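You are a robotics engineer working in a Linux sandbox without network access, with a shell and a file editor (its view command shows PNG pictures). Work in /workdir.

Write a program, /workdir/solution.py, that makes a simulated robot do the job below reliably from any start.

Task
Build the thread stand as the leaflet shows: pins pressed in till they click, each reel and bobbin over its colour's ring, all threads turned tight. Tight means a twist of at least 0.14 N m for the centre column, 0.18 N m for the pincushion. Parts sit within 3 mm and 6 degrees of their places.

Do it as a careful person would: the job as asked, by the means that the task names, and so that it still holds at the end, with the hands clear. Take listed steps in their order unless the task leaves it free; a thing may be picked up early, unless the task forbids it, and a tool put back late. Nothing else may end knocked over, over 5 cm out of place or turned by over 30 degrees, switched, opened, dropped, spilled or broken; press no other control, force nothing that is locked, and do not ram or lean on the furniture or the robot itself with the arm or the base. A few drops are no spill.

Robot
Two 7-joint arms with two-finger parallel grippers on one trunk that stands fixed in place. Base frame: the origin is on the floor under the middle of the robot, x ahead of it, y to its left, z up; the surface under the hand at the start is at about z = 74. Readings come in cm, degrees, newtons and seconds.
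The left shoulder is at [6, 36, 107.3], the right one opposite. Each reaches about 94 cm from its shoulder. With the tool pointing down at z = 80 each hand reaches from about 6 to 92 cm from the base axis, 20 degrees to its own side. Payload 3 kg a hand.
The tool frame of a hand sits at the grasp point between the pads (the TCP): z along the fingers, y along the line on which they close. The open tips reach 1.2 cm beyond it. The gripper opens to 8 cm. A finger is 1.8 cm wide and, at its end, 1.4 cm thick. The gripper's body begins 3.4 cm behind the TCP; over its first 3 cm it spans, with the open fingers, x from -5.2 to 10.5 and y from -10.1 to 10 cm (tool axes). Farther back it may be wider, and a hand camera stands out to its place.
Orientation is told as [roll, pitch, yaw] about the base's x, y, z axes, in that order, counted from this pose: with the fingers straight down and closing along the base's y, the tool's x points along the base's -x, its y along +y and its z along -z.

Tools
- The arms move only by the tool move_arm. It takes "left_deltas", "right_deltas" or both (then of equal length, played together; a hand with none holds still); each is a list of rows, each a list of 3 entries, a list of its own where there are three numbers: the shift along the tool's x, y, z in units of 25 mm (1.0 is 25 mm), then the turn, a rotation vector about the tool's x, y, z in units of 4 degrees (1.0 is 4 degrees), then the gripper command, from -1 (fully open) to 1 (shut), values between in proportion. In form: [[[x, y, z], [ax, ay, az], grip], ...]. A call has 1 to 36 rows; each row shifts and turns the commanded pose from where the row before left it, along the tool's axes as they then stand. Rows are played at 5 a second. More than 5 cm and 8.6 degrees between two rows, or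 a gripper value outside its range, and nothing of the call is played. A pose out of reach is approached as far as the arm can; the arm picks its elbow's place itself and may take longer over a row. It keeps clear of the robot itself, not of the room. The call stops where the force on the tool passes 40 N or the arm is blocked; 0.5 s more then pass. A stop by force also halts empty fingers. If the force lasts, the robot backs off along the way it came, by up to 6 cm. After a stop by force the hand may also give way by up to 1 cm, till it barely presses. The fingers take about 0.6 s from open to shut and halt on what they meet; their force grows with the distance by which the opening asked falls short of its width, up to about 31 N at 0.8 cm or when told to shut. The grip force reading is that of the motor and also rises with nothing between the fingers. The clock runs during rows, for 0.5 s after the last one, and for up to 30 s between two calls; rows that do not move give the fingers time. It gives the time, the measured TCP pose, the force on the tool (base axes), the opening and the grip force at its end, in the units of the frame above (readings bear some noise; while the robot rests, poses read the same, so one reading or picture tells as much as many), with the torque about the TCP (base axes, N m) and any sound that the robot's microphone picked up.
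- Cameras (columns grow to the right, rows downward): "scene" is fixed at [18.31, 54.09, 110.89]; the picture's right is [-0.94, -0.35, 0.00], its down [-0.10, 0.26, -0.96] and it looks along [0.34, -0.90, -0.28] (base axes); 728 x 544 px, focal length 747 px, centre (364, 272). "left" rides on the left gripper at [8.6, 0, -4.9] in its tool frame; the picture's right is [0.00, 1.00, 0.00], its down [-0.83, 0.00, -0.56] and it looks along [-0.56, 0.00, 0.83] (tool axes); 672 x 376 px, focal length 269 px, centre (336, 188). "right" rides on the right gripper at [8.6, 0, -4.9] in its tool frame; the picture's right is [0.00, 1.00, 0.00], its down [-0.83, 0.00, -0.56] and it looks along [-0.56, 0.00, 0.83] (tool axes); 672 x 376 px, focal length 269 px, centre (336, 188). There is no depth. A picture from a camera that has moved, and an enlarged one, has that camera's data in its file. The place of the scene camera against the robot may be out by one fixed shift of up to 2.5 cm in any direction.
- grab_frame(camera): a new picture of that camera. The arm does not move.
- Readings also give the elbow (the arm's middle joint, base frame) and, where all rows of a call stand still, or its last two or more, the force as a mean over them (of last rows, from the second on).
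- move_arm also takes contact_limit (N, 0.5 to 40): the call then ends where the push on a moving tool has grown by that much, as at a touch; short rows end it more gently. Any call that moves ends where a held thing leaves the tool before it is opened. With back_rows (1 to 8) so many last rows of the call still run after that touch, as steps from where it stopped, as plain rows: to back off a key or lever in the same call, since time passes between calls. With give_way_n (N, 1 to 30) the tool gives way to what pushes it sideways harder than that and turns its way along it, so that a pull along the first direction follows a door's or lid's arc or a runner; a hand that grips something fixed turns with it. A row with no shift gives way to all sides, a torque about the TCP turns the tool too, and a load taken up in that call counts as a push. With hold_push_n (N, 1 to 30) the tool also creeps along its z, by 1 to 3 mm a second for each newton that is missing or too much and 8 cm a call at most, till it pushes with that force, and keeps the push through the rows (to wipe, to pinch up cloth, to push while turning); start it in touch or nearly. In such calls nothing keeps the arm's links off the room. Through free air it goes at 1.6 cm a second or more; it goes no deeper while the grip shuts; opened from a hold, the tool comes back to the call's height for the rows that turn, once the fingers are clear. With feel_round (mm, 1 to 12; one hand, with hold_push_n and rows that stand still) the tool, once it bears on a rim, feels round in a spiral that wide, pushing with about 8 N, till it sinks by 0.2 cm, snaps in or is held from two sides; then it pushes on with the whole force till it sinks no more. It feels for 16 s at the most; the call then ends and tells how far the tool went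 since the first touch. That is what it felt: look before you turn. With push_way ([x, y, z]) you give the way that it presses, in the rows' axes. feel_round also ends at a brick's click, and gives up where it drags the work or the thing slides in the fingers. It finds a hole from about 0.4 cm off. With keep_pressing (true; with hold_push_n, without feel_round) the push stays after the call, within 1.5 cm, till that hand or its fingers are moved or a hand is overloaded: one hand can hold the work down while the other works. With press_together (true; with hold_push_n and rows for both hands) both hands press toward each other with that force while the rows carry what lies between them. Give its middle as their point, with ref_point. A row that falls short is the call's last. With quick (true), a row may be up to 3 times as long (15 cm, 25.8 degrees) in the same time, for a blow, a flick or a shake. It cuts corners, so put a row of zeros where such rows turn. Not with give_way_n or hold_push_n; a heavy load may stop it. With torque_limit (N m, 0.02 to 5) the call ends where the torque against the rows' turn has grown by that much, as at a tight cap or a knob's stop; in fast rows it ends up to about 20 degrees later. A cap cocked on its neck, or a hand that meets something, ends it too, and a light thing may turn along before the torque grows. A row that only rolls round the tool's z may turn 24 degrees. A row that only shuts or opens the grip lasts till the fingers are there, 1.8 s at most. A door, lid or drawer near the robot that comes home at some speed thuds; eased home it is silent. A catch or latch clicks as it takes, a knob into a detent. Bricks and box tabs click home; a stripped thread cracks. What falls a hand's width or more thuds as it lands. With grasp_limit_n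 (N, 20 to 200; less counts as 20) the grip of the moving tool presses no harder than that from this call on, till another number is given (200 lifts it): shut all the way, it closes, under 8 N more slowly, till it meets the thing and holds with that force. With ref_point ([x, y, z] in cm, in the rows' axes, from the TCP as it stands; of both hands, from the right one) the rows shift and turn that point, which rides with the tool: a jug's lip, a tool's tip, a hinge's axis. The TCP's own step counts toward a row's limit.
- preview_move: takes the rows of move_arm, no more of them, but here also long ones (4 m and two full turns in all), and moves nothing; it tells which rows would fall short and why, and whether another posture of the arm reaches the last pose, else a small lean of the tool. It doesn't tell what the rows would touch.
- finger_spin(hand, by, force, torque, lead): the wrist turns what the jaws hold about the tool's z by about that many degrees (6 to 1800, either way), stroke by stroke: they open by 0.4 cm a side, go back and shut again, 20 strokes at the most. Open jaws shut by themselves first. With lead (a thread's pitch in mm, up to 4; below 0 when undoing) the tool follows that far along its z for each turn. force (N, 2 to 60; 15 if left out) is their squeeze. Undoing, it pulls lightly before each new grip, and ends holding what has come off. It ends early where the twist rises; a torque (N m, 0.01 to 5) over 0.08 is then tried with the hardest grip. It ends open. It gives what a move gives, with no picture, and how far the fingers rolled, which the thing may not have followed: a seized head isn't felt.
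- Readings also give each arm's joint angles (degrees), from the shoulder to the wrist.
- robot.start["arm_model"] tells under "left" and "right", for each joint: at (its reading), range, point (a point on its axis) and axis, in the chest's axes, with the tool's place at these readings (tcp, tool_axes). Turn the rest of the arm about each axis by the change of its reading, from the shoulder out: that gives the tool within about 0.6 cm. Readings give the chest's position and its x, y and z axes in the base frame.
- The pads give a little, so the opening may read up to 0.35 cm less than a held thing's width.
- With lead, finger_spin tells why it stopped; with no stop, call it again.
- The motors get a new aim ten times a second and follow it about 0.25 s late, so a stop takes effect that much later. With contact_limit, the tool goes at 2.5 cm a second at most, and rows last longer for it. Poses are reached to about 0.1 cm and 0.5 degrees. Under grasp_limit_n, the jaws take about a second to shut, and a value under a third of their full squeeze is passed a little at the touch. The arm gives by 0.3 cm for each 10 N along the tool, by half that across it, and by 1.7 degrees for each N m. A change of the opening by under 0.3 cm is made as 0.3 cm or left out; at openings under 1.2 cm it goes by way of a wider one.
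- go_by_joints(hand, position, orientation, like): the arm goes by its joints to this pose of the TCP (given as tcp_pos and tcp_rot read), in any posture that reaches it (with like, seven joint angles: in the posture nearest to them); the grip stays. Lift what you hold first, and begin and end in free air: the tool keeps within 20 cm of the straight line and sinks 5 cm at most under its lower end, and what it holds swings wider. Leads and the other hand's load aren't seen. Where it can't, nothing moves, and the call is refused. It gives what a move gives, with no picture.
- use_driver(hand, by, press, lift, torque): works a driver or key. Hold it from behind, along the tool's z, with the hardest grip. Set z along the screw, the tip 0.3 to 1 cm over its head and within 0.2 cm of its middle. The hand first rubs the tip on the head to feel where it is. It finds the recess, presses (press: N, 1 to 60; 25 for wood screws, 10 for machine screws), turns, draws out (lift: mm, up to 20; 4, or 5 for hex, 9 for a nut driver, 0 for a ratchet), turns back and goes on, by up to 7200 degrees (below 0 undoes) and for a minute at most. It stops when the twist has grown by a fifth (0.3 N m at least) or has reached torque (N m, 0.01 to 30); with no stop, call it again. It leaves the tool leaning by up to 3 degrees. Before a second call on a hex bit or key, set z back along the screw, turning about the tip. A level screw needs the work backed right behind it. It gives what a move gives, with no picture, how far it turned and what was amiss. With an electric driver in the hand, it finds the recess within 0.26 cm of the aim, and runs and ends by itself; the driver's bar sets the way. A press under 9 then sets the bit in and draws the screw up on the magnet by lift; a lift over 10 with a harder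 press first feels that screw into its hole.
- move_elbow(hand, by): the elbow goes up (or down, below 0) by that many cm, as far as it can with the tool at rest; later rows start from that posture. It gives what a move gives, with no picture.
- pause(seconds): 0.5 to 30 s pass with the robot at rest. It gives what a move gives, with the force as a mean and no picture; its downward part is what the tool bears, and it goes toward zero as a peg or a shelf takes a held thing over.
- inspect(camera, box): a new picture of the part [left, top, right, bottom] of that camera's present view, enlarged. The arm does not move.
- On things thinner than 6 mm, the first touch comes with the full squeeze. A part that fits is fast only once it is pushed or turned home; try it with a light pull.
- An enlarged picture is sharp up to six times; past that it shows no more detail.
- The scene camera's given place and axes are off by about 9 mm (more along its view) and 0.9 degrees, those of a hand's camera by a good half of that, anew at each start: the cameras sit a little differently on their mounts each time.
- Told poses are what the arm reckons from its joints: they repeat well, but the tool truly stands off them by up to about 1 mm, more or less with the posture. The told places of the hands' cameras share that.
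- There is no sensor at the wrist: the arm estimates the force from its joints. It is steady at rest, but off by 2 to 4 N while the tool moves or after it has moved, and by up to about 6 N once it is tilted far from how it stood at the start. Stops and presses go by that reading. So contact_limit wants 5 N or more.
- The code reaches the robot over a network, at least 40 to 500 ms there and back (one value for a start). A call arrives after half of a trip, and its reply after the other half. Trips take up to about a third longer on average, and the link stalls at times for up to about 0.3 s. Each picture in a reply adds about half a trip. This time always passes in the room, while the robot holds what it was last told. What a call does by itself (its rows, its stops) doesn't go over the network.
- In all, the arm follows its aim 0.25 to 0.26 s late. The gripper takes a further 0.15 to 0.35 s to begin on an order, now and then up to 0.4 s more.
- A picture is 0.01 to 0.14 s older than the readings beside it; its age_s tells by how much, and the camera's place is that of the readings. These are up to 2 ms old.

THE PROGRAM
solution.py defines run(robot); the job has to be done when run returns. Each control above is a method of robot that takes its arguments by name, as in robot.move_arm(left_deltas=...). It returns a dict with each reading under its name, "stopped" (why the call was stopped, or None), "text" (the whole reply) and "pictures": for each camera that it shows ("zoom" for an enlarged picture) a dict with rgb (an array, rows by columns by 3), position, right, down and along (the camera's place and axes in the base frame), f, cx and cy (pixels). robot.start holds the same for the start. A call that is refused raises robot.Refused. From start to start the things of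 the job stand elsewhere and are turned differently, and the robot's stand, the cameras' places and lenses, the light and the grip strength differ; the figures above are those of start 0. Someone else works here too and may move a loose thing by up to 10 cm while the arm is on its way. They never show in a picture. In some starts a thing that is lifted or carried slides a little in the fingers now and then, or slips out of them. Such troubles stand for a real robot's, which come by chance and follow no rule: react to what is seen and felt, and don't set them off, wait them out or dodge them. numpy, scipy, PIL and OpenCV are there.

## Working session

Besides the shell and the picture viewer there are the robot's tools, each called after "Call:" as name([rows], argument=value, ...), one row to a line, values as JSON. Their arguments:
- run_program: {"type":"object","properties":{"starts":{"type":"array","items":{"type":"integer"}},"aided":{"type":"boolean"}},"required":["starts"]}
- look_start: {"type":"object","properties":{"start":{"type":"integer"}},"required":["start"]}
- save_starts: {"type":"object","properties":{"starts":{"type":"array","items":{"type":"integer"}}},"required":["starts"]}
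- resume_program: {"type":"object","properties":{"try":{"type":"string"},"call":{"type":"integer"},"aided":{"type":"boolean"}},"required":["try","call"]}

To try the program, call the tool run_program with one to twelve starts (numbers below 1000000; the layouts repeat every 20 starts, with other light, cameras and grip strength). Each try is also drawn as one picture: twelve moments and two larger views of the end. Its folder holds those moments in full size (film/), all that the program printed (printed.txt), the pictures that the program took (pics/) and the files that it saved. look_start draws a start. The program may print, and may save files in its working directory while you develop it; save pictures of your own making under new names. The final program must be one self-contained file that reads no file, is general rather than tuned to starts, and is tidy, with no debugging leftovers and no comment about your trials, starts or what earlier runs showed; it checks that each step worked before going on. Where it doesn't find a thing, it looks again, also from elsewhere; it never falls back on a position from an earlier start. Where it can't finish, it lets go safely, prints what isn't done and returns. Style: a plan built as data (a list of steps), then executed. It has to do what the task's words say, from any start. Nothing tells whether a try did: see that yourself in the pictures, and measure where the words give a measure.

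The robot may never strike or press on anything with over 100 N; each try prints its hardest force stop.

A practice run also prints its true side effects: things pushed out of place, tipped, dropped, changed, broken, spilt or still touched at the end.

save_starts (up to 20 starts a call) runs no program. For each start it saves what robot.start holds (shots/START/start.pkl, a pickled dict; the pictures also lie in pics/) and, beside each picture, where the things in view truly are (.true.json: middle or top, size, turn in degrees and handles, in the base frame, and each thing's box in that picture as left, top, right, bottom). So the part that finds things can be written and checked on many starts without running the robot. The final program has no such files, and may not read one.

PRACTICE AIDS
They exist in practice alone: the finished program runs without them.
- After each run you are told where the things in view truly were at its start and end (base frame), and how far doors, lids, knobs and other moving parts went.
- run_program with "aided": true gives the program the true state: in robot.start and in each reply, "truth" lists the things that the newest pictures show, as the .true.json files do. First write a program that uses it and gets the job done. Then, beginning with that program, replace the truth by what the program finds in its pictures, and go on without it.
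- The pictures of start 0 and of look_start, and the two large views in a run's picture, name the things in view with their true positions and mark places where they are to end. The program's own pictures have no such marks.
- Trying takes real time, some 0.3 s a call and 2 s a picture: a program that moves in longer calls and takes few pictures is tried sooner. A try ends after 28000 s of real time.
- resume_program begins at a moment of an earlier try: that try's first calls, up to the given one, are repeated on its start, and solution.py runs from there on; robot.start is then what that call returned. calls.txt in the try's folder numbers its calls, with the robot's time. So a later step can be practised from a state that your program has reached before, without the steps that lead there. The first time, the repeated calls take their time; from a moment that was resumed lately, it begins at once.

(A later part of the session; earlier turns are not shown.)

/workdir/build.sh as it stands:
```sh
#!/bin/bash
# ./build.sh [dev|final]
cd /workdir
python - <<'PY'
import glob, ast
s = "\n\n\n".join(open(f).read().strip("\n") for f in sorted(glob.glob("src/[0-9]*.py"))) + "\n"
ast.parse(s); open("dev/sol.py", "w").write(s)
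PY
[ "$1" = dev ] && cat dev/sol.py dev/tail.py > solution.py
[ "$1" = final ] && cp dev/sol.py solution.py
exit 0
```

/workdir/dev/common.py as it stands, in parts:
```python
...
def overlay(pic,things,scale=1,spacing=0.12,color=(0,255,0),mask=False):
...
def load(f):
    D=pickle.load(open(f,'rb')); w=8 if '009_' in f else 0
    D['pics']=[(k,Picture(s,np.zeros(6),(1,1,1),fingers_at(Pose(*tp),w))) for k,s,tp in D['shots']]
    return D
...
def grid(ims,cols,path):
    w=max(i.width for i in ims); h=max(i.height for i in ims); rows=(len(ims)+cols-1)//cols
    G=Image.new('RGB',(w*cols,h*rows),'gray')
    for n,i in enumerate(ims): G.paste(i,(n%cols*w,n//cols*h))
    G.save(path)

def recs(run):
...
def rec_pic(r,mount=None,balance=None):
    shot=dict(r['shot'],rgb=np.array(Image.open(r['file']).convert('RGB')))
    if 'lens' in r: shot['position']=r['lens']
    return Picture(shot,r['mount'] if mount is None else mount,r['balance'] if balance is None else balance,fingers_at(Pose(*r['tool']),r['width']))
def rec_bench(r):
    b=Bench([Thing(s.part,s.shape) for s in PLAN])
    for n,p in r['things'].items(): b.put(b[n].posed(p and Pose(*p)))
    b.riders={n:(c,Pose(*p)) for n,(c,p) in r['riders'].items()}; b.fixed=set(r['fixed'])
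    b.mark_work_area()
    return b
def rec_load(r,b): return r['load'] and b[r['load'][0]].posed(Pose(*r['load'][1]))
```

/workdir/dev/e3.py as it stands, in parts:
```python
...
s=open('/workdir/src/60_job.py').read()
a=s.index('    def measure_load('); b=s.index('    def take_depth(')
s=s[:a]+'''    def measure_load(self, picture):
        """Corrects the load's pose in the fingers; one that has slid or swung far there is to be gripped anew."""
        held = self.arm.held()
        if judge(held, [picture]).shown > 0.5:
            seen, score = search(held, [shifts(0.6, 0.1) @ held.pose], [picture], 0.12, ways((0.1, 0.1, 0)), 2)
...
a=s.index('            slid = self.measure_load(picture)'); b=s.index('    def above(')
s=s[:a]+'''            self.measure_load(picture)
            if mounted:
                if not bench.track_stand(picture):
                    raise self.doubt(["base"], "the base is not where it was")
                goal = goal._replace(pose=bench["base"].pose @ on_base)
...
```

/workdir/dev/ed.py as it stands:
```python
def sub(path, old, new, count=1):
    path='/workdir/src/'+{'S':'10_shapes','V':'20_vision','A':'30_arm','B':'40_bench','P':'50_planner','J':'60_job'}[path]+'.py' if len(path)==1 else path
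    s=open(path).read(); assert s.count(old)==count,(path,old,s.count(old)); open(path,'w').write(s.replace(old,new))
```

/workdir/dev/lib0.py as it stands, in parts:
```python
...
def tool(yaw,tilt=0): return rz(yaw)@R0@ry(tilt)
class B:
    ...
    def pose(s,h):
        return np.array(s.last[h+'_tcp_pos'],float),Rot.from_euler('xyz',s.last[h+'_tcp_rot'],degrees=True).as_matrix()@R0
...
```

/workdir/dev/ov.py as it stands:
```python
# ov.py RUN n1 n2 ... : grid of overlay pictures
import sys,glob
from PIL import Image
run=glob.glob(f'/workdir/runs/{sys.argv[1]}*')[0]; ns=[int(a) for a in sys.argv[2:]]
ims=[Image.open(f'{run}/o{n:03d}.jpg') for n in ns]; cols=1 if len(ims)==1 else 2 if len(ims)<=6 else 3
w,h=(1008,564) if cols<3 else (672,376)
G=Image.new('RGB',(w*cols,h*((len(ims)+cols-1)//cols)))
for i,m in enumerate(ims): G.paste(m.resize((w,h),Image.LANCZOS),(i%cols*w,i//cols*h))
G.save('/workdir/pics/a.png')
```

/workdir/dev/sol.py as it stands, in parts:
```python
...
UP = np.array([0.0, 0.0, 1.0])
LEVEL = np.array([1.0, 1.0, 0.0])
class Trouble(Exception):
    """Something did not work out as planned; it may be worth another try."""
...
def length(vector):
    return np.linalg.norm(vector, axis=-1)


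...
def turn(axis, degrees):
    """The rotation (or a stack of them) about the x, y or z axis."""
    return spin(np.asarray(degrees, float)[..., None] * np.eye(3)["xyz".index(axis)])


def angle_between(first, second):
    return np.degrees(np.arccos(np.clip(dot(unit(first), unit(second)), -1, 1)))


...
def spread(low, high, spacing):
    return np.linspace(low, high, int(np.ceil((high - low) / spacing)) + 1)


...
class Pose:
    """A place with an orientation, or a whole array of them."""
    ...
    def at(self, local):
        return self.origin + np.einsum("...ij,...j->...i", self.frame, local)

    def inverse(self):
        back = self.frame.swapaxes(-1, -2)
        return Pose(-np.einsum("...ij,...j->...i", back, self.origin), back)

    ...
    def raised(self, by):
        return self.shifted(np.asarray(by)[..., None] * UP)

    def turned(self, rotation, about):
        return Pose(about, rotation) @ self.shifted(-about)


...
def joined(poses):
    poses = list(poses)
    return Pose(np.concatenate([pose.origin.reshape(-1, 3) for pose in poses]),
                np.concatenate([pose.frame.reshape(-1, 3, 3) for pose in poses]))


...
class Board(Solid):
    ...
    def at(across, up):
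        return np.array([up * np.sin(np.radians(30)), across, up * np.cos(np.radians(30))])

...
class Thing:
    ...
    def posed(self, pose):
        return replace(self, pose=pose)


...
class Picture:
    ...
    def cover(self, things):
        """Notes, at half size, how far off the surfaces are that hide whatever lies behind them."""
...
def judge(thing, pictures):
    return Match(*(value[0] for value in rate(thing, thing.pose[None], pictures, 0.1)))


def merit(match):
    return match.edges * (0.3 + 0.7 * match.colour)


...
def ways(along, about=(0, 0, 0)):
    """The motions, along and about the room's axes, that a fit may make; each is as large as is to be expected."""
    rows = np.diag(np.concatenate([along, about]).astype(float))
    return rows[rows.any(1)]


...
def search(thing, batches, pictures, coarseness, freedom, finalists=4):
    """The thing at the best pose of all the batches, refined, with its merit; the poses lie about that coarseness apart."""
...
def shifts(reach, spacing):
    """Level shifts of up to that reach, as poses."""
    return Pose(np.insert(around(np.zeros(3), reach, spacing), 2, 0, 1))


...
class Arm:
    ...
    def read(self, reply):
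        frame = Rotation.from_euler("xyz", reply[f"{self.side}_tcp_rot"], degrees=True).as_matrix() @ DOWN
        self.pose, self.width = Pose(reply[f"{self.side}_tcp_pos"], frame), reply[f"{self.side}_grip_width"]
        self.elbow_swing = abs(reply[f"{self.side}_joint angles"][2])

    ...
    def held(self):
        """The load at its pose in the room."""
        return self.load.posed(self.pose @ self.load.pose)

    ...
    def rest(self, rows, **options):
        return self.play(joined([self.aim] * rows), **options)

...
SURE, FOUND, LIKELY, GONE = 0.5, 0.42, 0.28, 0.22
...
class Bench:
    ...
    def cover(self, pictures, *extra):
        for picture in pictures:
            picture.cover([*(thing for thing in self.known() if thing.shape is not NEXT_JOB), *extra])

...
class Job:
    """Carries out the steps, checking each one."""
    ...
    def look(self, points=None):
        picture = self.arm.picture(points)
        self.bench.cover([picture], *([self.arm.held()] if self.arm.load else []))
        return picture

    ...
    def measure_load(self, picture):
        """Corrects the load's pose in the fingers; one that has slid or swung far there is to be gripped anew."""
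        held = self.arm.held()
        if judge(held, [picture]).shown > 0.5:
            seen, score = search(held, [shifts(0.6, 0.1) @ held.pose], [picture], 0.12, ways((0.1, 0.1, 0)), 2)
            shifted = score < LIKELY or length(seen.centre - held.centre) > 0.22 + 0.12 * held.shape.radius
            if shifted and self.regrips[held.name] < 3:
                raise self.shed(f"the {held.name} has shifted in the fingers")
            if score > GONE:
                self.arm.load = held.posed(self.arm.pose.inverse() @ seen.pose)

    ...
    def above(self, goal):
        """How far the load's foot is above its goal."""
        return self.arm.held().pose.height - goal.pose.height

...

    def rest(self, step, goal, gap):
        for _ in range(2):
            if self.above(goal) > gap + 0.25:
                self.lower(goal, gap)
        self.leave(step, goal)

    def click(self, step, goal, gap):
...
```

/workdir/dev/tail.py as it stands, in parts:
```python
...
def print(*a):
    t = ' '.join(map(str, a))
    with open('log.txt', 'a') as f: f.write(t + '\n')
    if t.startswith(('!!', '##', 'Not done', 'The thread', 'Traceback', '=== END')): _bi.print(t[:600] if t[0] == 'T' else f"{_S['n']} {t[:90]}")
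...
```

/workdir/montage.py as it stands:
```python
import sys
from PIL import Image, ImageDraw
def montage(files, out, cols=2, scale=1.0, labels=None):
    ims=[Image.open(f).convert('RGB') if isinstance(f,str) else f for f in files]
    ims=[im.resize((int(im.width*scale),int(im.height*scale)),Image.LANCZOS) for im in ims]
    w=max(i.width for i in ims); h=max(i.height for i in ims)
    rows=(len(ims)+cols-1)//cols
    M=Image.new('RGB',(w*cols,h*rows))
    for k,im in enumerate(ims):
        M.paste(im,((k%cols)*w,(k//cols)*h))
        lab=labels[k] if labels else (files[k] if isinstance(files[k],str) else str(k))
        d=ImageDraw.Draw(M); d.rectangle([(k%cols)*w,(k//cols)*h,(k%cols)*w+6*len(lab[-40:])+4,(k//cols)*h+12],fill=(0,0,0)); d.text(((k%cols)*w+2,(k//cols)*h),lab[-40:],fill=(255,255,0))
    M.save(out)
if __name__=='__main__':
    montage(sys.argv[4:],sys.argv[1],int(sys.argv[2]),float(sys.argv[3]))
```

```bash
cd /workdir; python dev/ov.py 040_start73 270 275 279 283 295 323; awk '/=== button dish/{f=1} /=== pincushion/{f=0} f' runs/040_start74/log.txt | cut -c1-190 | head -24
```

```text
=== button dish call 262 wall 819
   next_move button dish right cost 2.2 yaw 130 tilt -0 roll 0 direct 
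  263 t919 r move_a15  [67.68 -53.79 80.17] [-0.1 -0.2 130.0] F[-1 0 1] w2.16 J[-5 39 -12 105 13 37 -154] 
  264 picture pick/new
   refit button dish True [71.18 -50.86 74.00] ax[0.00 -0.00 1.00] [0.88 0.81 0.89] 
   track_stand True [68.28 -27.11 74.00] -104.3 [0.24 0.22] 
  265 t922 r move_a3  [67.68 -53.79 80.17] [-0.1 -0.2 130.0] F[-1 -0 1] w2.16 J[-5 39 -12 105 13 37 -154] 
  266 t925 r move_a9 {'contact_limit': 10} [67.66 -53.83 76.35] [-0.2 -0.2 129.9] F[-0 -1 1] w2.16 J[-6 44 -10 104 13 34 -155] 
  267 t927 r move_a5  [67.69 -53.78 76.11] [-0.2 -0.2 130.0] F[-0 -1 1] w2.16 J[-6 44 -10 104 13 34 -154] 
  268 t928 r move_a3  [67.69 -53.79 76.10] [-0.2 -0.2 129.9] F[-1 -1 1] w0.15 J[-6 44 -10 104 13 34 -154] 
   pick button dish held [0.00 -4.60 2.12] ax[-0.00 -0.00 -1.00] (8s)
  269 t937 r move_a28  [64.51 -29.78 90.96] [0.0 -0.2 125.9] F[-1 -1 0] w0.12 J[15 19 -9 118 5 43 -123] 
  270 picture line_up/engage
  271 t945 r move_a24  [80.13 -35.76 78.53] [-0.3 -0.3 130.1] F[-1 0 -0] w0.12 J[6 57 -8 74 9 50 -135] 
  272 t948 r move_a20 {'contact_limit': 7} [80.22 -35.75 76.47] [-0.4 0.0 130.0] F[-1 -0 1] w0.12 J[6 59 -8 73 9 48 -134] stopped in row 14 (right hand): touch
  273 t950 r move_a3  [80.22 -35.75 76.47] [-0.4 -0.1 130.0] F[-0 -0 1] w2.22 J[6 59 -8 73 9 48 -134] 
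!! the button dish has shifted in the fingers
=== button dish call 273 wall 847
  274 t953 r move_a13  [80.19 -35.84 96.91] [-0.4 -0.1 130.0] F[1 -0 0] w2.22 J[5 41 -7 73 6 66 -133] 
  275 t955 r move_a3  [80.20 -35.83 96.91] [-0.4 -0.1 130.0] F[0 -0 0] w0.00 J[5 41 -7 73 6 66 -133] 
  276 t962 r move_a28  [80.81 -30.97 92.18] [0.0 10.2 -32.5] F[-2 0 -0] w0.00 J[17 57 -29 55 29 82 25] 
  277 picture look_at/looks_round
  278 t966 r move_a16  [81.04 -34.89 92.17] [0.2 10.1 37.4] F[-2 1 1] w0.00 J[16 57 -25 56 15 79 -42] 
  279 picture look_at/looks_round
```

View /workdir/pics/a.png

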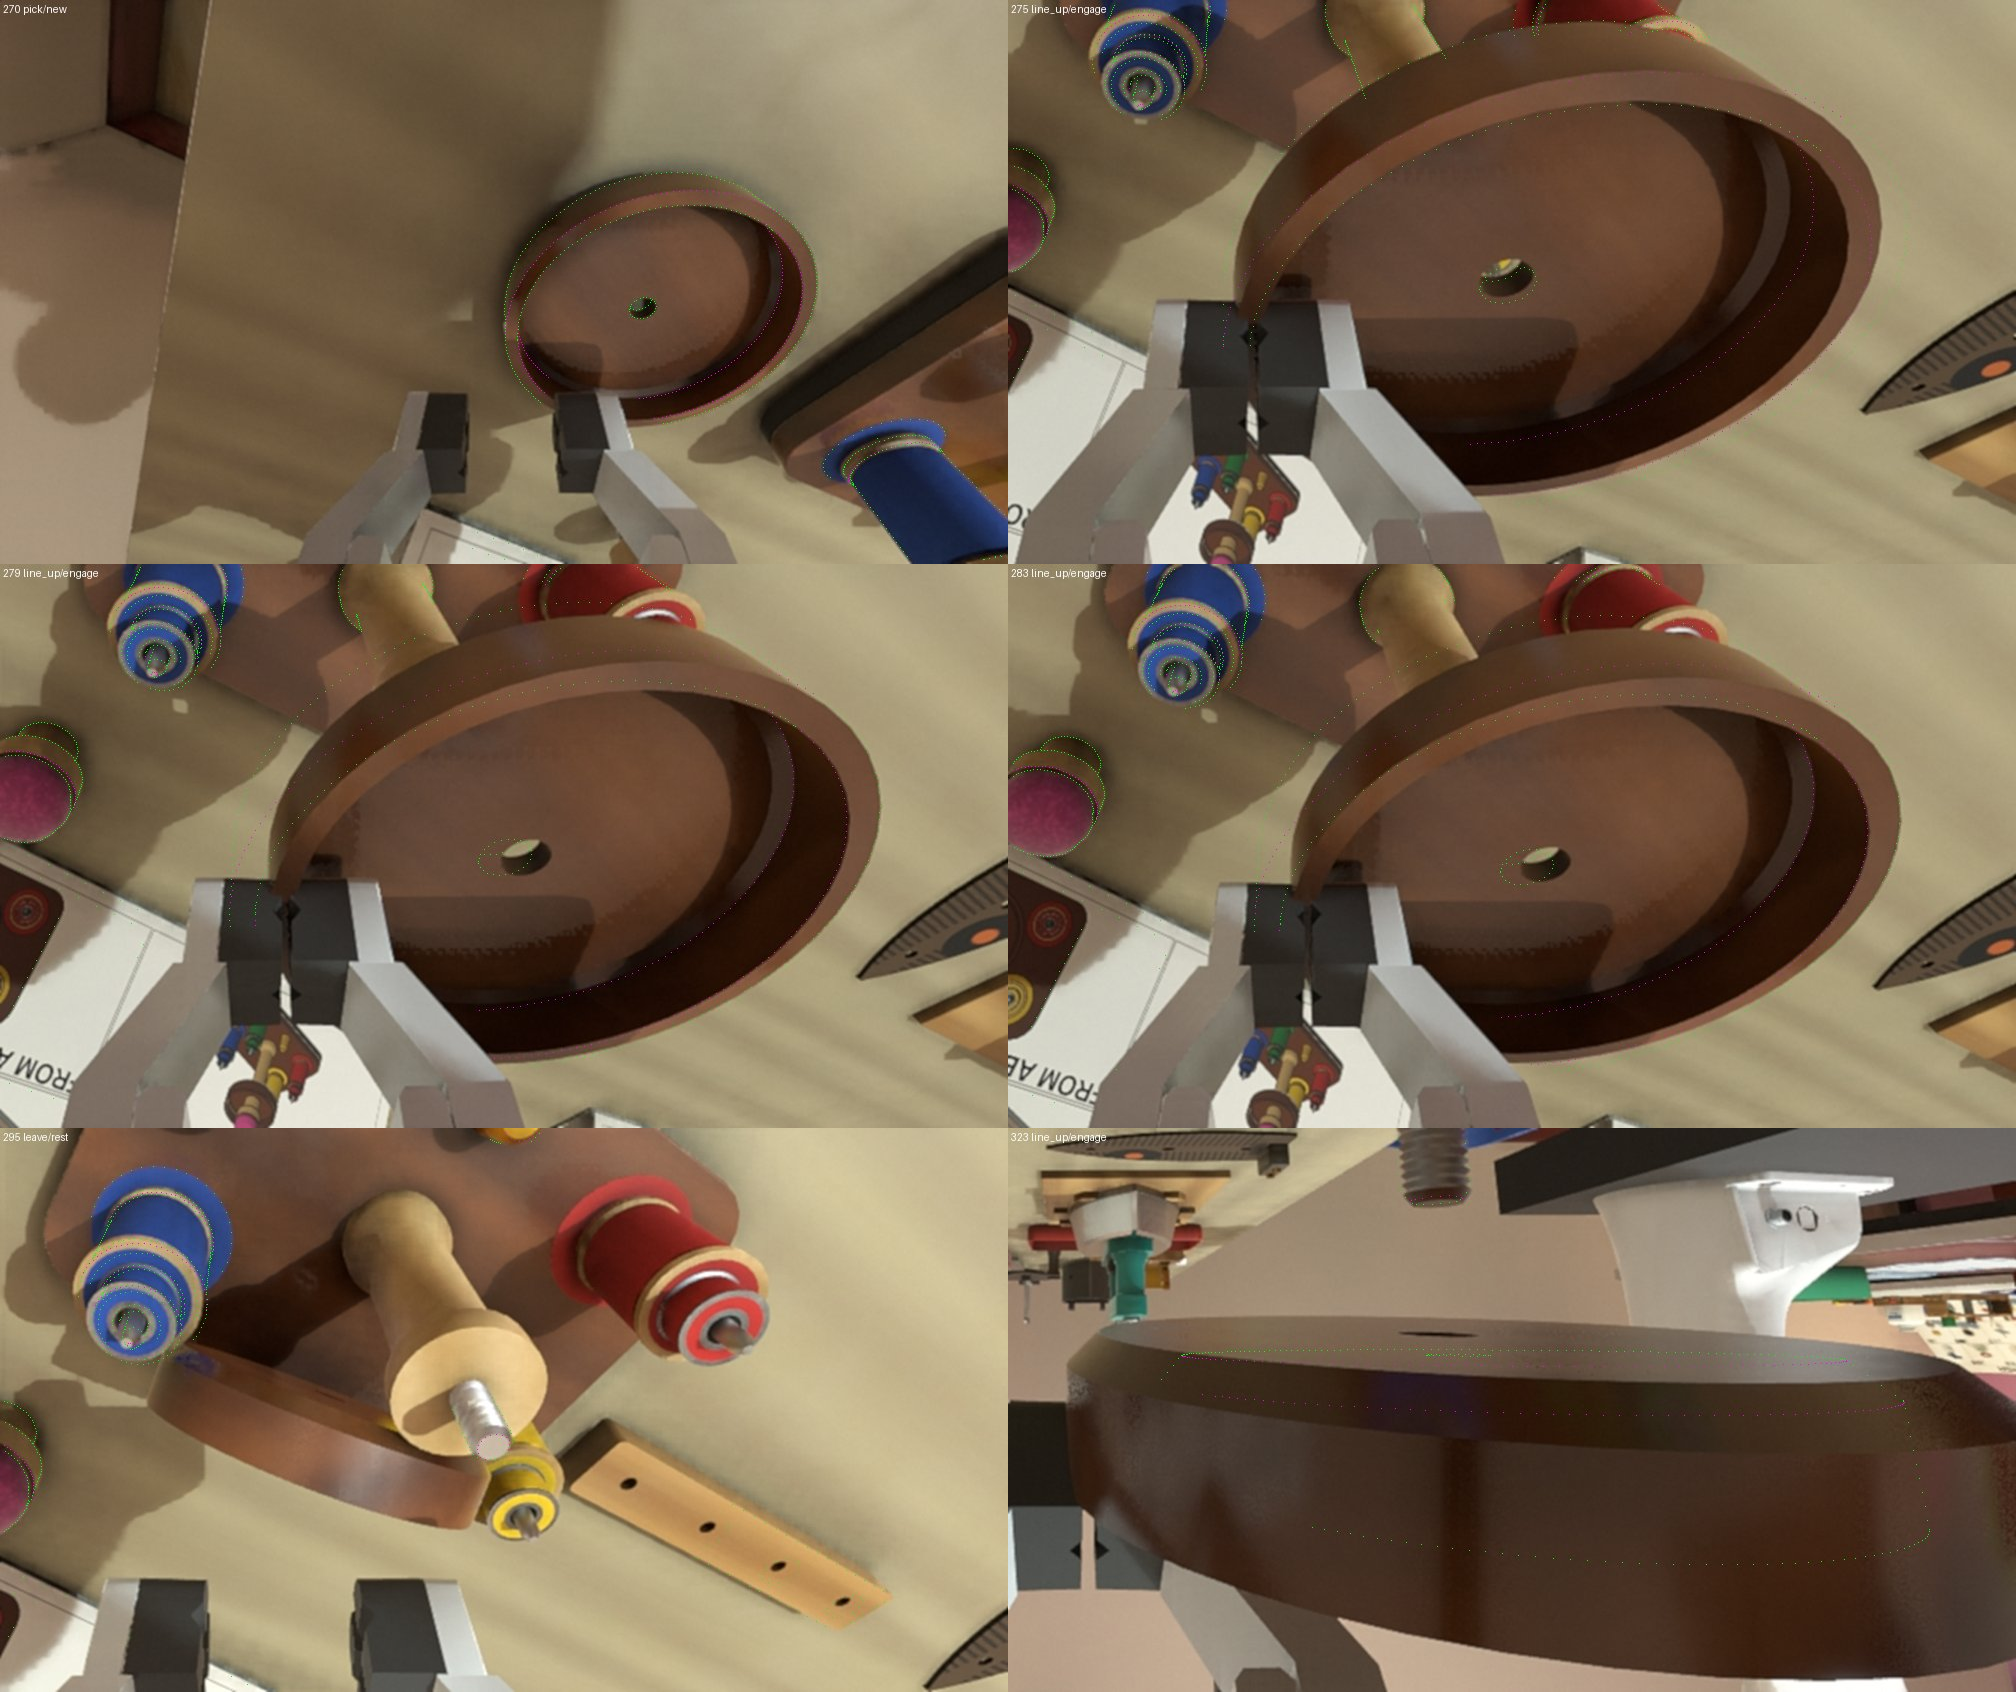

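```bash
cd /workdir/dev; cat > t80.py <<'EOF'
# how the dish sits in the fingers
from common import *
for run in [d.split('/')[-2] for d in sorted(glob.glob('/workdir/runs/0[234][01578]_*/recs.pkl')) if d.split('/')[-2][:3] in ('025','031','037','040')][int(sys.argv[1])::2]:
    RR=recs(run); nominal=None
    for k,r in RR.items():
        if r['tag'].startswith('pick'): nominal=None
        if not r['tag'].startswith('line_up') or not r['file'] or not r['load'] or r['load'][0]!='button dish': continue
        b=rec_bench(r); tool=Pose(*r['tool']); nominal=nominal or rec_load(r,b); held=nominal.posed(tool@nominal.pose)
        pic=rec_pic(r); b.cover([pic],held); t0=time.time()
        s1,sc1=search(held,[shifts(0.6,0.1)@held.pose],[pic],0.12,ways((0.1,0.1,0)),2)
        P=joined((shifts(0.6,0.2)@held.pose.turned(turn('x',a)@turn('y',c),tool.origin)).raised(h) for a in (-8,-4,0,4,8) for c in (-8,-4,0,4,8) for h in (-0.6,-0.3,0,0.3))
        s2,sc2=search(held,[P],[pic],0.2,ways((0.3,0.3,0.3),(4,4,0)),3)
        l1,l2=(tool.inverse()@s.pose for s in (s1,s2))
        f=lambda v:' '.join(f'{x:5.2f}' for x in v)
        print(run,k,f'w{r["width"]:.2f} flat {sc1:.2f} d {f((l1.origin-nominal.pose.origin)[:2])} | full {sc2:.2f} d {f(l2.origin-nominal.pose.origin)} tilt {f(np.degrees((l2.axis-nominal.pose.axis)[:2]))} y{nominal.pose.origin[1]:.1f} {time.time()-t0:.0f}s',flush=True)
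EOF
export OMP_NUM_THREADS=1 OPENBLAS_NUM_THREADS=1; (python t80.py 0 > /tmp/a0 2>&1 &  python t80.py 1 > /tmp/a1 2>&1; wait); sort /tmp/a0 /tmp/a1
```

```text
025_start56 315 w0.14 flat 0.54 d -0.29  0.24 | full 0.72 d -0.13 -0.04 -0.19 tilt -0.45  0.74 y4.6 1s
025_start56 317 w0.14 flat 0.54 d -0.30  0.27 | full 0.73 d -0.13 -0.03 -0.20 tilt -0.44  0.70 y4.6 2s
025_start56 322 w0.14 flat 0.49 d -0.23  0.12 | full 0.74 d -0.14 -0.02 -0.23 tilt  0.04  0.56 y4.6 1s
025_start56 327 w0.14 flat 0.45 d -0.23  0.11 | full 0.73 d -0.14 -0.03 -0.23 tilt  0.05  0.68 y4.6 1s
025_start57 279 w0.26 flat 0.74 d -0.34 -0.09 | full 0.73 d -0.33 -0.12 -0.02 tilt -0.15 -0.05 y4.6 1s
025_start57 281 w0.26 flat 0.73 d -0.34 -0.10 | full 0.73 d -0.32 -0.12 -0.01 tilt -0.17 -0.05 y4.6 1s
025_start58 289 w0.16 flat 0.79 d -0.25 -0.05 | full 0.80 d -0.21 -0.10 -0.04 tilt -0.17  0.10 y4.6 1s
025_start59 318 w0.39 flat 0.72 d -0.01 -0.08 | full 0.76 d  0.00 -0.08 -0.01 tilt -0.24  0.34 y4.6 1s
025_start61 282 w0.16 flat 0.62 d  0.39 -0.12 | full 0.64 d  0.36 -0.07  0.03 tilt  0.03 -0.01 y4.6 1s
025_start61 287 w0.14 flat 0.64 d  0.41 -0.07 | full 0.64 d  0.38 -0.06  0.00 tilt  0.29 -0.31 y4.6 1s
031_start62 292 w0.15 flat 0.53 d  0.04  0.19 | full 0.67 d -0.02  0.09  0.06 tilt -0.09 -0.24 y-4.6 1s
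031_start63 278 w0.19 flat 0.58 d  0.32 -0.10 | full 0.65 d  0.33 -0.12  0.07 tilt -0.64  0.89 y4.6 1s
031_start63 283 w0.17 flat 0.63 d  0.31 -0.08 | full 0.66 d  0.33 -0.10  0.01 tilt -0.66  0.21 y4.6 1s
031_start64 287 w0.20 flat 0.65 d -0.41 -0.10 | full 0.65 d -0.40 -0.12 -0.01 tilt -0.02 -0.15 y4.6 1s
031_start64 292 w0.20 flat 0.58 d -0.41 -0.12 | full 0.64 d -0.40 -0.12 -0.03 tilt -0.25 -0.38 y4.6 1s
031_start66 304 w0.38 flat 0.44 d -0.12 -0.01 | full 0.48 d -0.06  0.08 -0.01 tilt -0.41 -0.76 y-4.6 2s
031_start80 311 w0.38 flat 0.75 d  0.10 -0.03 | full 0.75 d  0.13 -0.08 -0.04 tilt -0.29  0.19 y4.6 1s
037_start65 307 w0.39 flat 0.77 d  0.06  0.00 | full 0.77 d  0.07 -0.00 -0.00 tilt  0.05  0.04 y4.6 1s
037_start67 266 w0.38 flat 0.79 d -0.09 -0.05 | full 0.82 d -0.09 -0.05 -0.00 tilt -0.22  0.15 y4.6 1s
037_start68 281 w0.15 flat 0.63 d -0.15 -0.15 | full 0.72 d -0.20 -0.08  0.07 tilt -0.13  0.27 y4.6 1s
037_start69 313 w0.19 flat 0.55 d -0.20 -0.15 | full 0.61 d -0.21 -0.16  0.00 tilt  0.06  0.45 y4.6 1s
037_start70 309 w0.38 flat 0.74 d -0.06 -0.09 | full 0.80 d -0.08 -0.06  0.02 tilt -0.06  0.27 y4.6 1s
037_start71 270 w0.36 flat 0.51 d -0.09 -0.09 | full 0.58 d -0.11 -0.09  0.03 tilt -0.06  0.26 y4.6 1s
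040_start72 276 w0.26 flat 0.58 d  0.32  0.15 | full 0.72 d  0.25  0.04  0.08 tilt -0.08 -0.06 y-4.6 1s
040_start73 275 w0.17 flat 0.39 d  0.47 -0.27 | full 0.83 d  0.23 -0.12  0.35 tilt  0.93  0.44 y4.6 1s
040_start73 277 w0.17 flat 0.40 d  0.48 -0.24 | full 0.85 d  0.22 -0.13  0.35 tilt  0.94  0.45 y4.6 1s
040_start73 279 w0.17 flat 0.37 d  0.50 -0.21 | full 0.83 d  0.23 -0.12  0.36 tilt  0.92  0.47 y4.6 1s
040_start73 283 w0.14 flat 0.40 d  0.39 -0.33 | full 0.83 d  0.26 -0.10  0.29 tilt -0.37 -0.34 y4.6 1s
040_start73 315 w0.20 flat 0.52 d  0.49 -0.04 | full 0.68 d -0.02 -0.10 -0.06 tilt -1.30 -0.28 y4.6 1s
040_start73 317 w0.20 flat 0.54 d  0.47 -0.08 | full 0.71 d -0.02 -0.09 -0.05 tilt -1.32 -0.22 y4.6 1s
040_start73 323 w0.17 flat 0.21 d  0.16 -0.08 | full 0.69 d  0.03 -0.08 -0.15 tilt -3.04 -0.58 y4.6 1s
040_start73 345 w0.17 flat 0.71 d -0.30 -0.13 | full 0.71 d -0.31 -0.11  0.01 tilt -0.14  0.08 y4.6 1s
040_start73 347 w0.17 flat 0.70 d -0.29 -0.14 | full 0.71 d -0.30 -0.12  0.01 tilt -0.14  0.13 y4.6 1s
040_start74 270 w0.12 flat 0.27 d  0.29  0.31 | full 0.79 d  0.06  0.12  0.40 tilt  0.52 -0.40 y-4.6 1s
040_start74 293 w0.15 flat 0.75 d  0.00  0.12 | full 0.82 d -0.02  0.10  0.03 tilt -0.05 -0.58 y-4.6 1s
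040_start75 267 w0.38 flat 0.57 d -0.14  0.14 | full 0.61 d -0.16  0.10  0.03 tilt -0.15 -0.08 y-4.6 1s
040_start76 285 w0.16 flat 0.75 d -0.24 -0.04 | full 0.73 d -0.22 -0.08 -0.03 tilt -0.09  0.19 y4.6 1s
040_start77 309 w0.19 flat 0.68 d -0.30 -0.13 | full 0.77 d -0.34 -0.09  0.00 tilt  0.22  0.45 y4.6 1s
040_start77 311 w0.19 flat 0.73 d -0.31 -0.09 | full 0.75 d -0.33 -0.07 -0.00 tilt  0.17  0.35 y4.6 1s
```

```bash
cd /workdir/dev; cat > t81.py <<'EOF'
# flat against deep fit of each load in its first line_up picture
from common import *
rows=[]
for run in [d.split('/')[-2] for d in sorted(glob.glob('/workdir/runs/0[234][01578]_*/recs.pkl')) if d.split('/')[-2][:3] in ('025','031','037','040')][int(sys.argv[1])::2]:
    RR=recs(run); first=True
    for k,r in RR.items():
        if r['tag'].startswith('pick'): first=True
        if not first or not r['tag'].startswith('line_up') or not r['file'] or not r['load']: continue
        first=False
        b=rec_bench(r); tool=Pose(*r['tool']); nominal=rec_load(r,b); held=nominal.posed(tool@nominal.pose)
        pic=rec_pic(r); b.cover([pic],held); t0=time.time()
        if judge(held,[pic]).shown<0.5: continue
        s1,sc1=search(held,[shifts(0.6,0.1)@held.pose],[pic],0.12,ways((0.1,0.1,0)),2)
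        P=[(shifts(0.6,0.1)@held.pose).raised(h) for h in np.arange(-0.9,0.31,0.15)]
        s2,sc2=search(held,P,[pic],0.12,ways((0.1,0.1,0.2)),2)
        l1,l2=(tool.inverse()@s.pose for s in (s1,s2))
        rows.append((run,k,nominal.name,angle_between(nominal.pose.axis,-UP),r['width'],sc1,sc2,*(l1.origin-nominal.pose.origin),*(l2.origin-nominal.pose.origin),(s2.pose.height-held.pose.height)))
    pickle.dump(rows,open(f'/tmp/t81_{sys.argv[1]}.pkl','wb'))
EOF
export OMP_NUM_THREADS=1 OPENBLAS_NUM_THREADS=1; (python t81.py 0 > /tmp/a0 2>&1 &  python t81.py 1 > /tmp/a1 2>&1; wait); cat /tmp/a0 /tmp/a1
cat > t82.py <<'EOF'
import pickle,numpy as np
R=sum((pickle.load(open(f'/tmp/t81_{i}.pkl','rb')) for i in (0,1)),[])
f=lambda v:' '.join(f'{x:5.2f}' for x in v)
for kind in ('column','pin for','reel','bobbin','thimble','dish','cushion'):
    rows=[r for r in R if kind in r[2]]; A=np.array([r[3:] for r in rows])
    print(kind,len(rows),'flat pct',f(np.percentile(A[:,2],[2,10,50])),'gain pct',f(np.percentile(A[:,3]-A[:,2],[10,50,90])),'dz pct',f(np.percentile(A[:,-1],[5,25,50,75,95])))
    for r in rows:
        if r[6]-r[5]>0.09 or abs(r[-1])>0.3 or np.linalg.norm(r[7:10])>0.2: print('   ',r[0],r[1],r[2][:12],f'sl{r[3]:.0f} w{r[4]:.2f} flat {r[5]:.2f} d {f(r[7:10])} | deep {r[6]:.2f} d {f(r[10:13])}')
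EOF
python t82.py
```

```text
column 35 flat pct  0.50  0.62  0.75 gain pct -0.02  0.00  0.02 dz pct -0.06 -0.02  0.00  0.03  0.07
    025_start59 54 centre colum sl65 w2.29 flat 0.50 d -0.07 -0.02 -0.16 | deep 0.80 d -0.33  0.01  0.18
pin for 96 flat pct  0.56  0.61  0.67 gain pct -0.01  0.01  0.03 dz pct -0.48 -0.31 -0.01  0.09  0.18
    025_start56 86 pin for the  sl0 w0.48 flat 0.66 d  0.02  0.04  0.00 | deep 0.68 d -0.23  0.01  0.35
    025_start58 132 pin for the  sl0 w0.49 flat 0.64 d -0.00  0.01  0.00 | deep 0.67 d -0.29 -0.01  0.41
    025_start60 100 pin for the  sl0 w0.49 flat 0.66 d  0.01  0.01  0.00 | deep 0.73 d -0.35 -0.01  0.48
    025_start60 151 pin for the  sl0 w0.49 flat 0.69 d  0.01  0.03 -0.00 | deep 0.70 d -0.33  0.01  0.45
    031_start62 78 pin for the  sl0 w0.46 flat 0.62 d  0.04 -0.01 -0.00 | deep 0.64 d -0.32 -0.06  0.46
    031_start79 132 pin for the  sl1 w0.40 flat 0.22 d -0.59  0.07 -0.01 | deep 0.30 d -0.63  0.09 -0.07
    037_start65 101 pin for the  sl0 w0.46 flat 0.71 d  0.02  0.02  0.00 | deep 0.70 d -0.27  0.01  0.38
    037_start65 137 pin for the  sl0 w0.46 flat 0.69 d  0.03  0.02 -0.00 | deep 0.70 d -0.25  0.01  0.37
    037_start70 97 pin for the  sl0 w0.46 flat 0.67 d  0.02 -0.00 -0.00 | deep 0.68 d -0.20  0.00  0.30
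    037_start70 113 pin for the  sl0 w0.46 flat 0.67 d -0.01 -0.02 -0.00 | deep 0.68 d -0.25 -0.04  0.32
    040_start74 74 pin for the  sl0 w0.48 flat 0.70 d -0.03  0.01 -0.00 | deep 0.77 d -0.37  0.03  0.49
    040_start74 91 pin for the  sl0 w0.48 flat 0.64 d -0.01 -0.01 -0.00 | deep 0.67 d -0.39 -0.04  0.55
    040_start74 106 pin for the  sl0 w0.48 flat 0.66 d -0.02 -0.00 -0.00 | deep 0.67 d -0.25 -0.03  0.33
    040_start76 102 pin for the  sl0 w0.51 flat 0.64 d  0.01  0.02  0.00 | deep 0.64 d -0.29  0.00  0.40
    025_start57 89 pin for the  sl0 w0.48 flat 0.67 d -0.00  0.00 -0.00 | deep 0.67 d -0.34 -0.02  0.43
    025_start59 95 pin for the  sl0 w0.47 flat 0.69 d  0.04 -0.02 -0.00 | deep 0.74 d -0.40 -0.07  0.65
    025_start59 127 pin for the  sl0 w0.49 flat 0.73 d  0.01 -0.02 -0.00 | deep 0.72 d -0.39 -0.04  0.59
    025_start61 85 pin for the  sl0 w0.46 flat 0.60 d  0.01  0.00  0.00 | deep 0.62 d -0.28 -0.01  0.36
    025_start61 101 pin for the  sl0 w0.46 flat 0.68 d  0.03  0.00  0.00 | deep 0.69 d -0.29 -0.01  0.41
    031_start80 123 pin for the  sl0 w0.47 flat 0.68 d  0.03  0.00  0.00 | deep 0.70 d -0.18 -0.01  0.31
    037_start67 71 pin for the  sl0 w0.47 flat 0.64 d  0.06 -0.01 -0.00 | deep 0.67 d -0.41 -0.04  0.64
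    037_start67 86 pin for the  sl0 w0.47 flat 0.66 d  0.01  0.00  0.00 | deep 0.67 d -0.32 -0.00  0.46
    040_start73 70 pin for the  sl0 w0.48 flat 0.69 d -0.02 -0.02 -0.00 | deep 0.71 d -0.28 -0.03  0.38
    040_start73 100 pin for the  sl0 w0.48 flat 0.66 d -0.03  0.01 -0.00 | deep 0.66 d -0.30  0.02  0.37
    040_start73 116 pin for the  sl0 w0.48 flat 0.64 d  0.00 -0.02 -0.00 | deep 0.63 d -0.24 -0.01  0.34
    040_start75 104 pin for the  sl0 w0.48 flat 0.69 d  0.01  0.02 -0.00 | deep 0.70 d -0.31  0.02  0.40
    040_start77 71 pin for the  sl0 w0.48 flat 0.71 d  0.04  0.01  0.00 | deep 0.70 d -0.30 -0.02  0.46
reel 93 flat pct  0.72  0.80  0.86 gain pct -0.02  0.00  0.03 dz pct -0.07 -0.03 -0.01  0.02  0.08
    040_start72 143 green reel sl0 w3.03 flat 0.80 d  0.08 -0.02 -0.00 | deep 0.89 d -0.05 -0.00  0.07
    040_start74 158 blue reel sl0 w3.06 flat 0.80 d  0.13  0.01  0.00 | deep 0.91 d -0.15 -0.01  0.21
    025_start59 191 yellow reel sl45 w3.07 flat 0.60 d -0.37  0.10  0.37 | deep 0.57 d -0.14  0.08  0.24
    025_start59 204 red reel sl22 w3.04 flat 0.85 d  0.24  0.01  0.09 | deep 0.87 d  0.20  0.01  0.12
bobbin 93 flat pct  0.72  0.84  0.91 gain pct -0.00  0.00  0.02 dz pct -0.10 -0.06 -0.04 -0.02  0.04
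    037_start71 230 red bobbin sl0 w1.88 flat 0.91 d  0.26 -0.01  0.00 | deep 0.92 d  0.12 -0.00  0.08
    040_start77 234 red bobbin sl0 w1.86 flat 0.47 d  0.58 -0.03  0.00 | deep 0.95 d -0.01  0.02  0.57
thimble 21 flat pct  0.58  0.58  0.70 gain pct -0.01  0.01  0.07 dz pct -0.17 -0.14  0.04  0.12  0.14
    037_start65 285 thimble sl22 w1.56 flat 0.71 d  0.00  0.00 -0.00 | deep 0.87 d -0.21  0.03  0.21
dish 25 flat pct  0.32  0.47  0.63 gain pct -0.01  0.03  0.13 dz pct -0.36 -0.07 -0.04  0.01  0.10
    025_start56 315 button dish sl0 w0.14 flat 0.54 d -0.29  0.24 -0.00 | deep 0.66 d -0.17  0.03 -0.11
    025_start58 289 button dish sl0 w0.16 flat 0.79 d -0.25 -0.05  0.00 | deep 0.80 d -0.23 -0.08 -0.03
    031_start62 292 button dish sl0 w0.15 flat 0.53 d  0.04  0.19 -0.00 | deep 0.65 d -0.03  0.08  0.07
    031_start64 287 button dish sl0 w0.20 flat 0.65 d -0.41 -0.10  0.00 | deep 0.65 d -0.39 -0.14 -0.03
    037_start68 281 button dish sl0 w0.15 flat 0.63 d -0.15 -0.15  0.00 | deep 0.69 d -0.21 -0.07  0.09
    040_start72 276 button dish sl0 w0.26 flat 0.58 d  0.32  0.15 -0.00 | deep 0.71 d  0.24  0.03  0.08
    040_start74 270 button dish sl0 w0.12 flat 0.27 d  0.29  0.31 -0.00 | deep 0.81 d  0.07  0.10  0.43
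    040_start76 285 button dish sl0 w0.16 flat 0.75 d -0.24 -0.04 -0.00 | deep 0.73 d -0.23 -0.06 -0.01
    025_start57 279 button dish sl0 w0.26 flat 0.74 d -0.34 -0.09 -0.00 | deep 0.73 d -0.33 -0.11 -0.02
    025_start61 282 button dish sl0 w0.16 flat 0.62 d  0.39 -0.12 -0.00 | deep 0.64 d  0.36 -0.07  0.03
    031_start63 278 button dish sl0 w0.19 flat 0.58 d  0.32 -0.10  0.00 | deep 0.57 d  0.26 -0.03  0.15
    037_start69 313 button dish sl0 w0.19 flat 0.55 d -0.20 -0.15  0.00 | deep 0.60 d -0.25 -0.10  0.06
    040_start73 275 button dish sl0 w0.17 flat 0.39 d  0.47 -0.27  0.00 | deep 0.82 d  0.24 -0.10  0.42
    040_start73 315 button dish sl45 w0.20 flat 0.52 d  0.49 -0.04 -0.49 | deep 0.54 d  0.13  0.05 -0.29
    040_start73 345 button dish sl0 w0.17 flat 0.71 d -0.30 -0.13  0.00 | deep 0.71 d -0.32 -0.10  0.03
    040_start77 309 button dish sl0 w0.19 flat 0.68 d -0.30 -0.13  0.00 | deep 0.76 d -0.34 -0.07  0.04
cushion 22 flat pct  0.69  0.72  0.80 gain pct -0.01  0.00  0.01 dz pct -0.01 -0.01  0.02  0.03  0.09
    025_start56 342 pincushion sl1 w4.08 flat 0.77 d -0.11  0.05  0.00 | deep 0.89 d  0.08  0.06 -0.22
```

```bash
cd /workdir/dev; cat > t83.py <<'EOF'
import glob,re
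for f in sorted(glob.glob('/workdir/runs/0[234]*/log.txt')):
    run=f.split('/')[-2]
    if run[:3]<'022': continue
    L=open(f).read().split('\n'); part=None; lows=[]; last=''
    for i,l in enumerate(L):
        if l.startswith('==='): part=l[4:22]; lows=[]
        if re.match(r'\s+\d+ t\d+',l): last=l
        m=re.match(r'\s+lower (\w+) above (\S+) lead (\S+) gap (\S+)',l)
        if m: lows.append((m[1][0],float(m[2]),float(m[3]),float(m[4]),re.search(r'F\[[^\]]*\] w\S+',last)[0]))
        if 'picture leave/rest' in l and lows:
            forced=len([x for x in lows if x[0]=='T'])>1
            bad='not seen on its seat' in ' '.join(L[i:i+4])
            if forced or bad: print(run,l.split()[0],part,'BAD' if bad else 'ok',f'lead {lows[-1][2]} gap {lows[-1][3]}',[(x[0],x[1],x[4]) for x in lows][-4:])
EOF
python t83.py | cut -c1-260
```

```text
024_start52 271 red reel call 236  BAD lead 6.3 gap 0.1 [('F', 6.27, 'F[2 -0 -0] w3.13'), ('T', 1.64, 'F[3 -1 -1] w3.13'), ('T', 0.17, 'F[3 -6 2] w3.13')]
025_start59 324 button dish call 3 BAD lead 1.7 gap 0.1 [('T', 0.16, 'F[1 0 -0] w0.39')]
025_start61 293 button dish call 2 BAD lead 1.7 gap 0.1 [('T', 0.13, 'F[-2 0 -1] w0.14')]
031_start66 173 green reel call 15 ok lead 6.3 gap 0.1 [('T', 0.48, 'F[-1 -2 1] w3.11'), ('T', 0.14, 'F[0 -1 1] w3.11')]
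040_start73 295 button dish call 2 BAD lead 1.7 gap 0.1 [('F', 1.63, 'F[1 -2 6] w0.17'), ('T', 0.48, 'F[-0 -2 12] w0.37'), ('T', 0.46, 'F[-2 -3 18] w0.37'), ('T', 0.64, 'F[-0 -0 4] w0.31')]
```

```bash
cd /workdir/dev; cat > /tmp/e.py <<'EOF'
from ed import sub
sub('J','''        """Corrects the load's pose in the fingers; one that has slid or swung far there is to be gripped anew."""
        held = self.arm.held()
        if judge(held, [picture]).shown > 0.5:
            seen, score = search(held, [shifts(0.6, 0.1) @ held.pose], [picture], 0.12, ways((0.1, 0.1, 0)), 2)
            shifted = score < LIKELY or length(seen.centre - held.centre) > 0.22 + 0.12 * held.shape.radius
''','''        """Corrects the load's pose in the fingers; one that has swung or shifted far there is to be gripped anew."""
        held = self.arm.held()
        if judge(held, [picture]).shown > 0.5:
            poses = shifts(0.6, 0.1) @ held.pose
            seen, score = search(held, [poses], [picture], 0.12, ways((0.1, 0.1, 0)), 2)
            slid, slid_score = search(held, map(poses.raised, spread(-0.9, 0.6, 0.15)), [picture], 0.12, ways((0.1, 0.1, 0.2)), 2)
            if slid_score > score + 0.1:
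                seen, score = slid, slid_score
            shifted = score < FOUND or length((seen.centre - held.centre) * LEVEL) > 0.22 + 0.12 * held.shape.radius
''')
sub('J','''    def rest(self, step, goal, gap):
        for _ in range(2):
            if self.above(goal) > gap + 0.25:
''','''    def rest(self, step, goal, gap):
        """Leaves the part on its seat; one that sticks on the way is pushed on if it is still straight in the fingers."""
        for _ in range(2):
            if self.above(goal) > gap + 0.25:
                self.measure_load(self.look(self.arm.held().skin))
''')
EOF
PYTHONPATH=. python /tmp/e.py; cd ..; ./build.sh dev; cd dev
cat > t84.py <<'EOF'
# the new measure_load on all recorded line_up pictures
from common import *
from t47 import R
job=Job(R); n=0; scores=[]
def shed(reason): return Trouble(reason)
job.shed=shed
for run in [d.split('/')[-2] for d in sorted(glob.glob('/workdir/runs/0[234][01578]_*/recs.pkl')) if d.split('/')[-2][:3] in ('031','037','038','040')][int(sys.argv[1])::2]:
    RR=recs(run)
    for k,r in RR.items():
        if not r['tag'].startswith('line_up') or not r['file'] or not r['load']: continue
        b=rec_bench(r); tool=Pose(*r['tool']); nominal=rec_load(r,b); a=job.arm; a.pose=tool; a.load=nominal
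        pic=rec_pic(r); b.cover([pic],a.held()); n+=1
        try: job.measure_load(pic); d=a.held().pose.origin-tool.at(nominal.pose.origin); s=merit(judge(a.held(),[pic]))
        except Trouble as t: print(run,k,t,flush=True); continue
        if abs(d[2])>0.01 or s<0.5: print(run,k,nominal.name,np.round(d,2),f'{s:.2f}',flush=True)
print(n)
EOF
export OMP_NUM_THREADS=1 OPENBLAS_NUM_THREADS=1; (python t84.py 0 > /tmp/a0 2>&1 &  python t84.py 1 > /tmp/a1 2>&1; wait); sort /tmp/a0 /tmp/a1
```

```text
031_start62 270 thimble [0. 0. 0.] 0.49
031_start62 292 button dish [ 0.1  0.1 -0.1] 0.65
031_start64 61 centre column [0. 0. 0.] 0.50
031_start66 304 button dish [ 0.1 -0.1  0. ] 0.44
031_start79 132 the pin for the red ring has shifted in the fingers
031_start79 137 the pin for the red ring has shifted in the fingers
031_start79 144 the pin for the red ring has shifted in the fingers
031_start79 167 the pin for the red ring has shifted in the fingers
031_start79 169 the pin for the red ring has shifted in the fingers
031_start80 67 centre column [0. 0. 0.] 0.46
037_start65 285 thimble [-0.3 -0.  -0.1] 0.87
037_start69 292 thimble [0. 0. 0.] 0.27
037_start69 51 centre column [-0.1  0.   0. ] 0.50
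037_start70 57 centre column [0. 0. 0.] 0.28
037_start70 62 the centre column has shifted in the fingers
038_start12 143 pin for the red ring [-0.1 -0.   0.7] 0.56
038_start13 135 the pin for the blue ring has shifted in the fingers
038_start14 74 centre column [0. 0. 0.] 0.50
038_start14 803 button dish [-0.  -0.  -0.1] 0.71
038_start15 97 pin for the green ring [0. 0. 0.] 0.04
040_start72 276 button dish [-0.2 -0.1 -0.1] 0.71
040_start72 44 centre column [0. 0. 0.] 0.48
040_start73 275 button dish [-0.2 -0.2 -0.4] 0.82
040_start73 277 button dish [ 0.1  0.3 -0.4] 0.79
040_start73 279 button dish [ 0.   0.7 -0.4] 0.81
040_start73 283 the button dish has shifted in the fingers
040_start73 323 the button dish has shifted in the fingers
040_start74 158 blue reel [ 0.1 -0.1 -0.2] 0.91
040_start74 270 button dish [-0.  -0.1 -0.4] 0.81
040_start75 248 thimble [0. 0. 0.] 0.44
040_start76 44 centre column [0. 0. 0.] 0.47
040_start77 234 red bobbin [-0.  -0.  -0.6] 0.95
202
207
```

```bash
cd /workdir/dev; cat > /tmp/v.py <<'EOF'
from common import *
ims=[]
for run,k in (('037_start70',57),('037_start70',62),('031_start80',67),('040_start76',44),('040_start75',248),('037_start69',292)):
    r=recs(run)[k]; b=rec_bench(r); tool=Pose(*r['tool']); n=rec_load(r,b); held=n.posed(tool@n.pose); pic=rec_pic(r); b.cover([pic],held)
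    s,sc=search(held,[shifts(0.6,0.1)@held.pose],[pic],0.12,ways((0.1,0.1,0)),2)
    im=overlay(pic,[s],1); ImageDraw.Draw(im).text((3,3),f'{run} {k} {sc:.2f} {np.round(judge(s,[pic]),2)} slant {angle_between(n.pose.axis,-UP):.0f}',fill='white'); ims.append(im)
grid(ims,3,'/workdir/pics/a.png')
EOF
PYTHONPATH=. python /tmp/v.py; grep -n "measure_load\|lower" ../runs/037_start70/log.txt | head -12 | cut -c1-160
```

```text
87:   measure_load [3.64 -0.00 4.60] ax[-0.71 -0.00 -0.70] [0.28 1.00 0.44] 
91:   lower False above 0.45 lead 0.00 gap -0.10 foot [0.02 -0.01] load [3.64 -0.00 4.60] 
123:   measure_load [0.00 -0.03 8.19] ax[0.00 0.00 -1.00] [0.80 1.00 0.81] 
127:   lower True above 0.50 lead 1.40 gap 0.00 foot [-0.01 -0.03] load [0.00 -0.03 8.19] 
143:   measure_load [0.05 -0.00 6.75] ax[-0.00 -0.00 -1.00] [0.67 1.00 0.81] 
148:   lower True above 0.51 lead 1.00 gap 0.00 foot [0.03 -0.03] load [0.05 -0.00 6.75] 
166:   measure_load [-0.03 -0.02 6.60] ax[0.00 0.00 -1.00] [0.67 1.00 0.81] 
172:   lower True above 0.47 lead 1.00 gap 0.00 foot [-0.00 -0.01] load [-0.03 -0.02 6.60] 
190:   measure_load [0.05 -0.02 6.59] ax[0.00 -0.00 -1.00] [0.65 1.00 0.82] 
196:   lower True above 0.46 lead 1.00 gap 0.00 foot [0.01 -0.04] load [0.05 -0.02 6.59] 
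213:   measure_load [-0.08 -0.01 6.62] ax[0.00 0.01 -1.00] [0.69 1.00 0.82] 
218:   lower True above 0.44 lead 1.00 gap 0.00 foot [0.01 0.01] load [-0.08 -0.01 6.62] Traceback (most recent call last):
  File "/tmp/v.py", line 1, in <module>
    from common import *
  File "/workdir/dev/common.py", line 2, in <module>
    from sol import *
  File "/workdir/dev/sol.py", line 12, in <module>
    import cv2
ModuleNotFoundError: No module named 'cv2'
```

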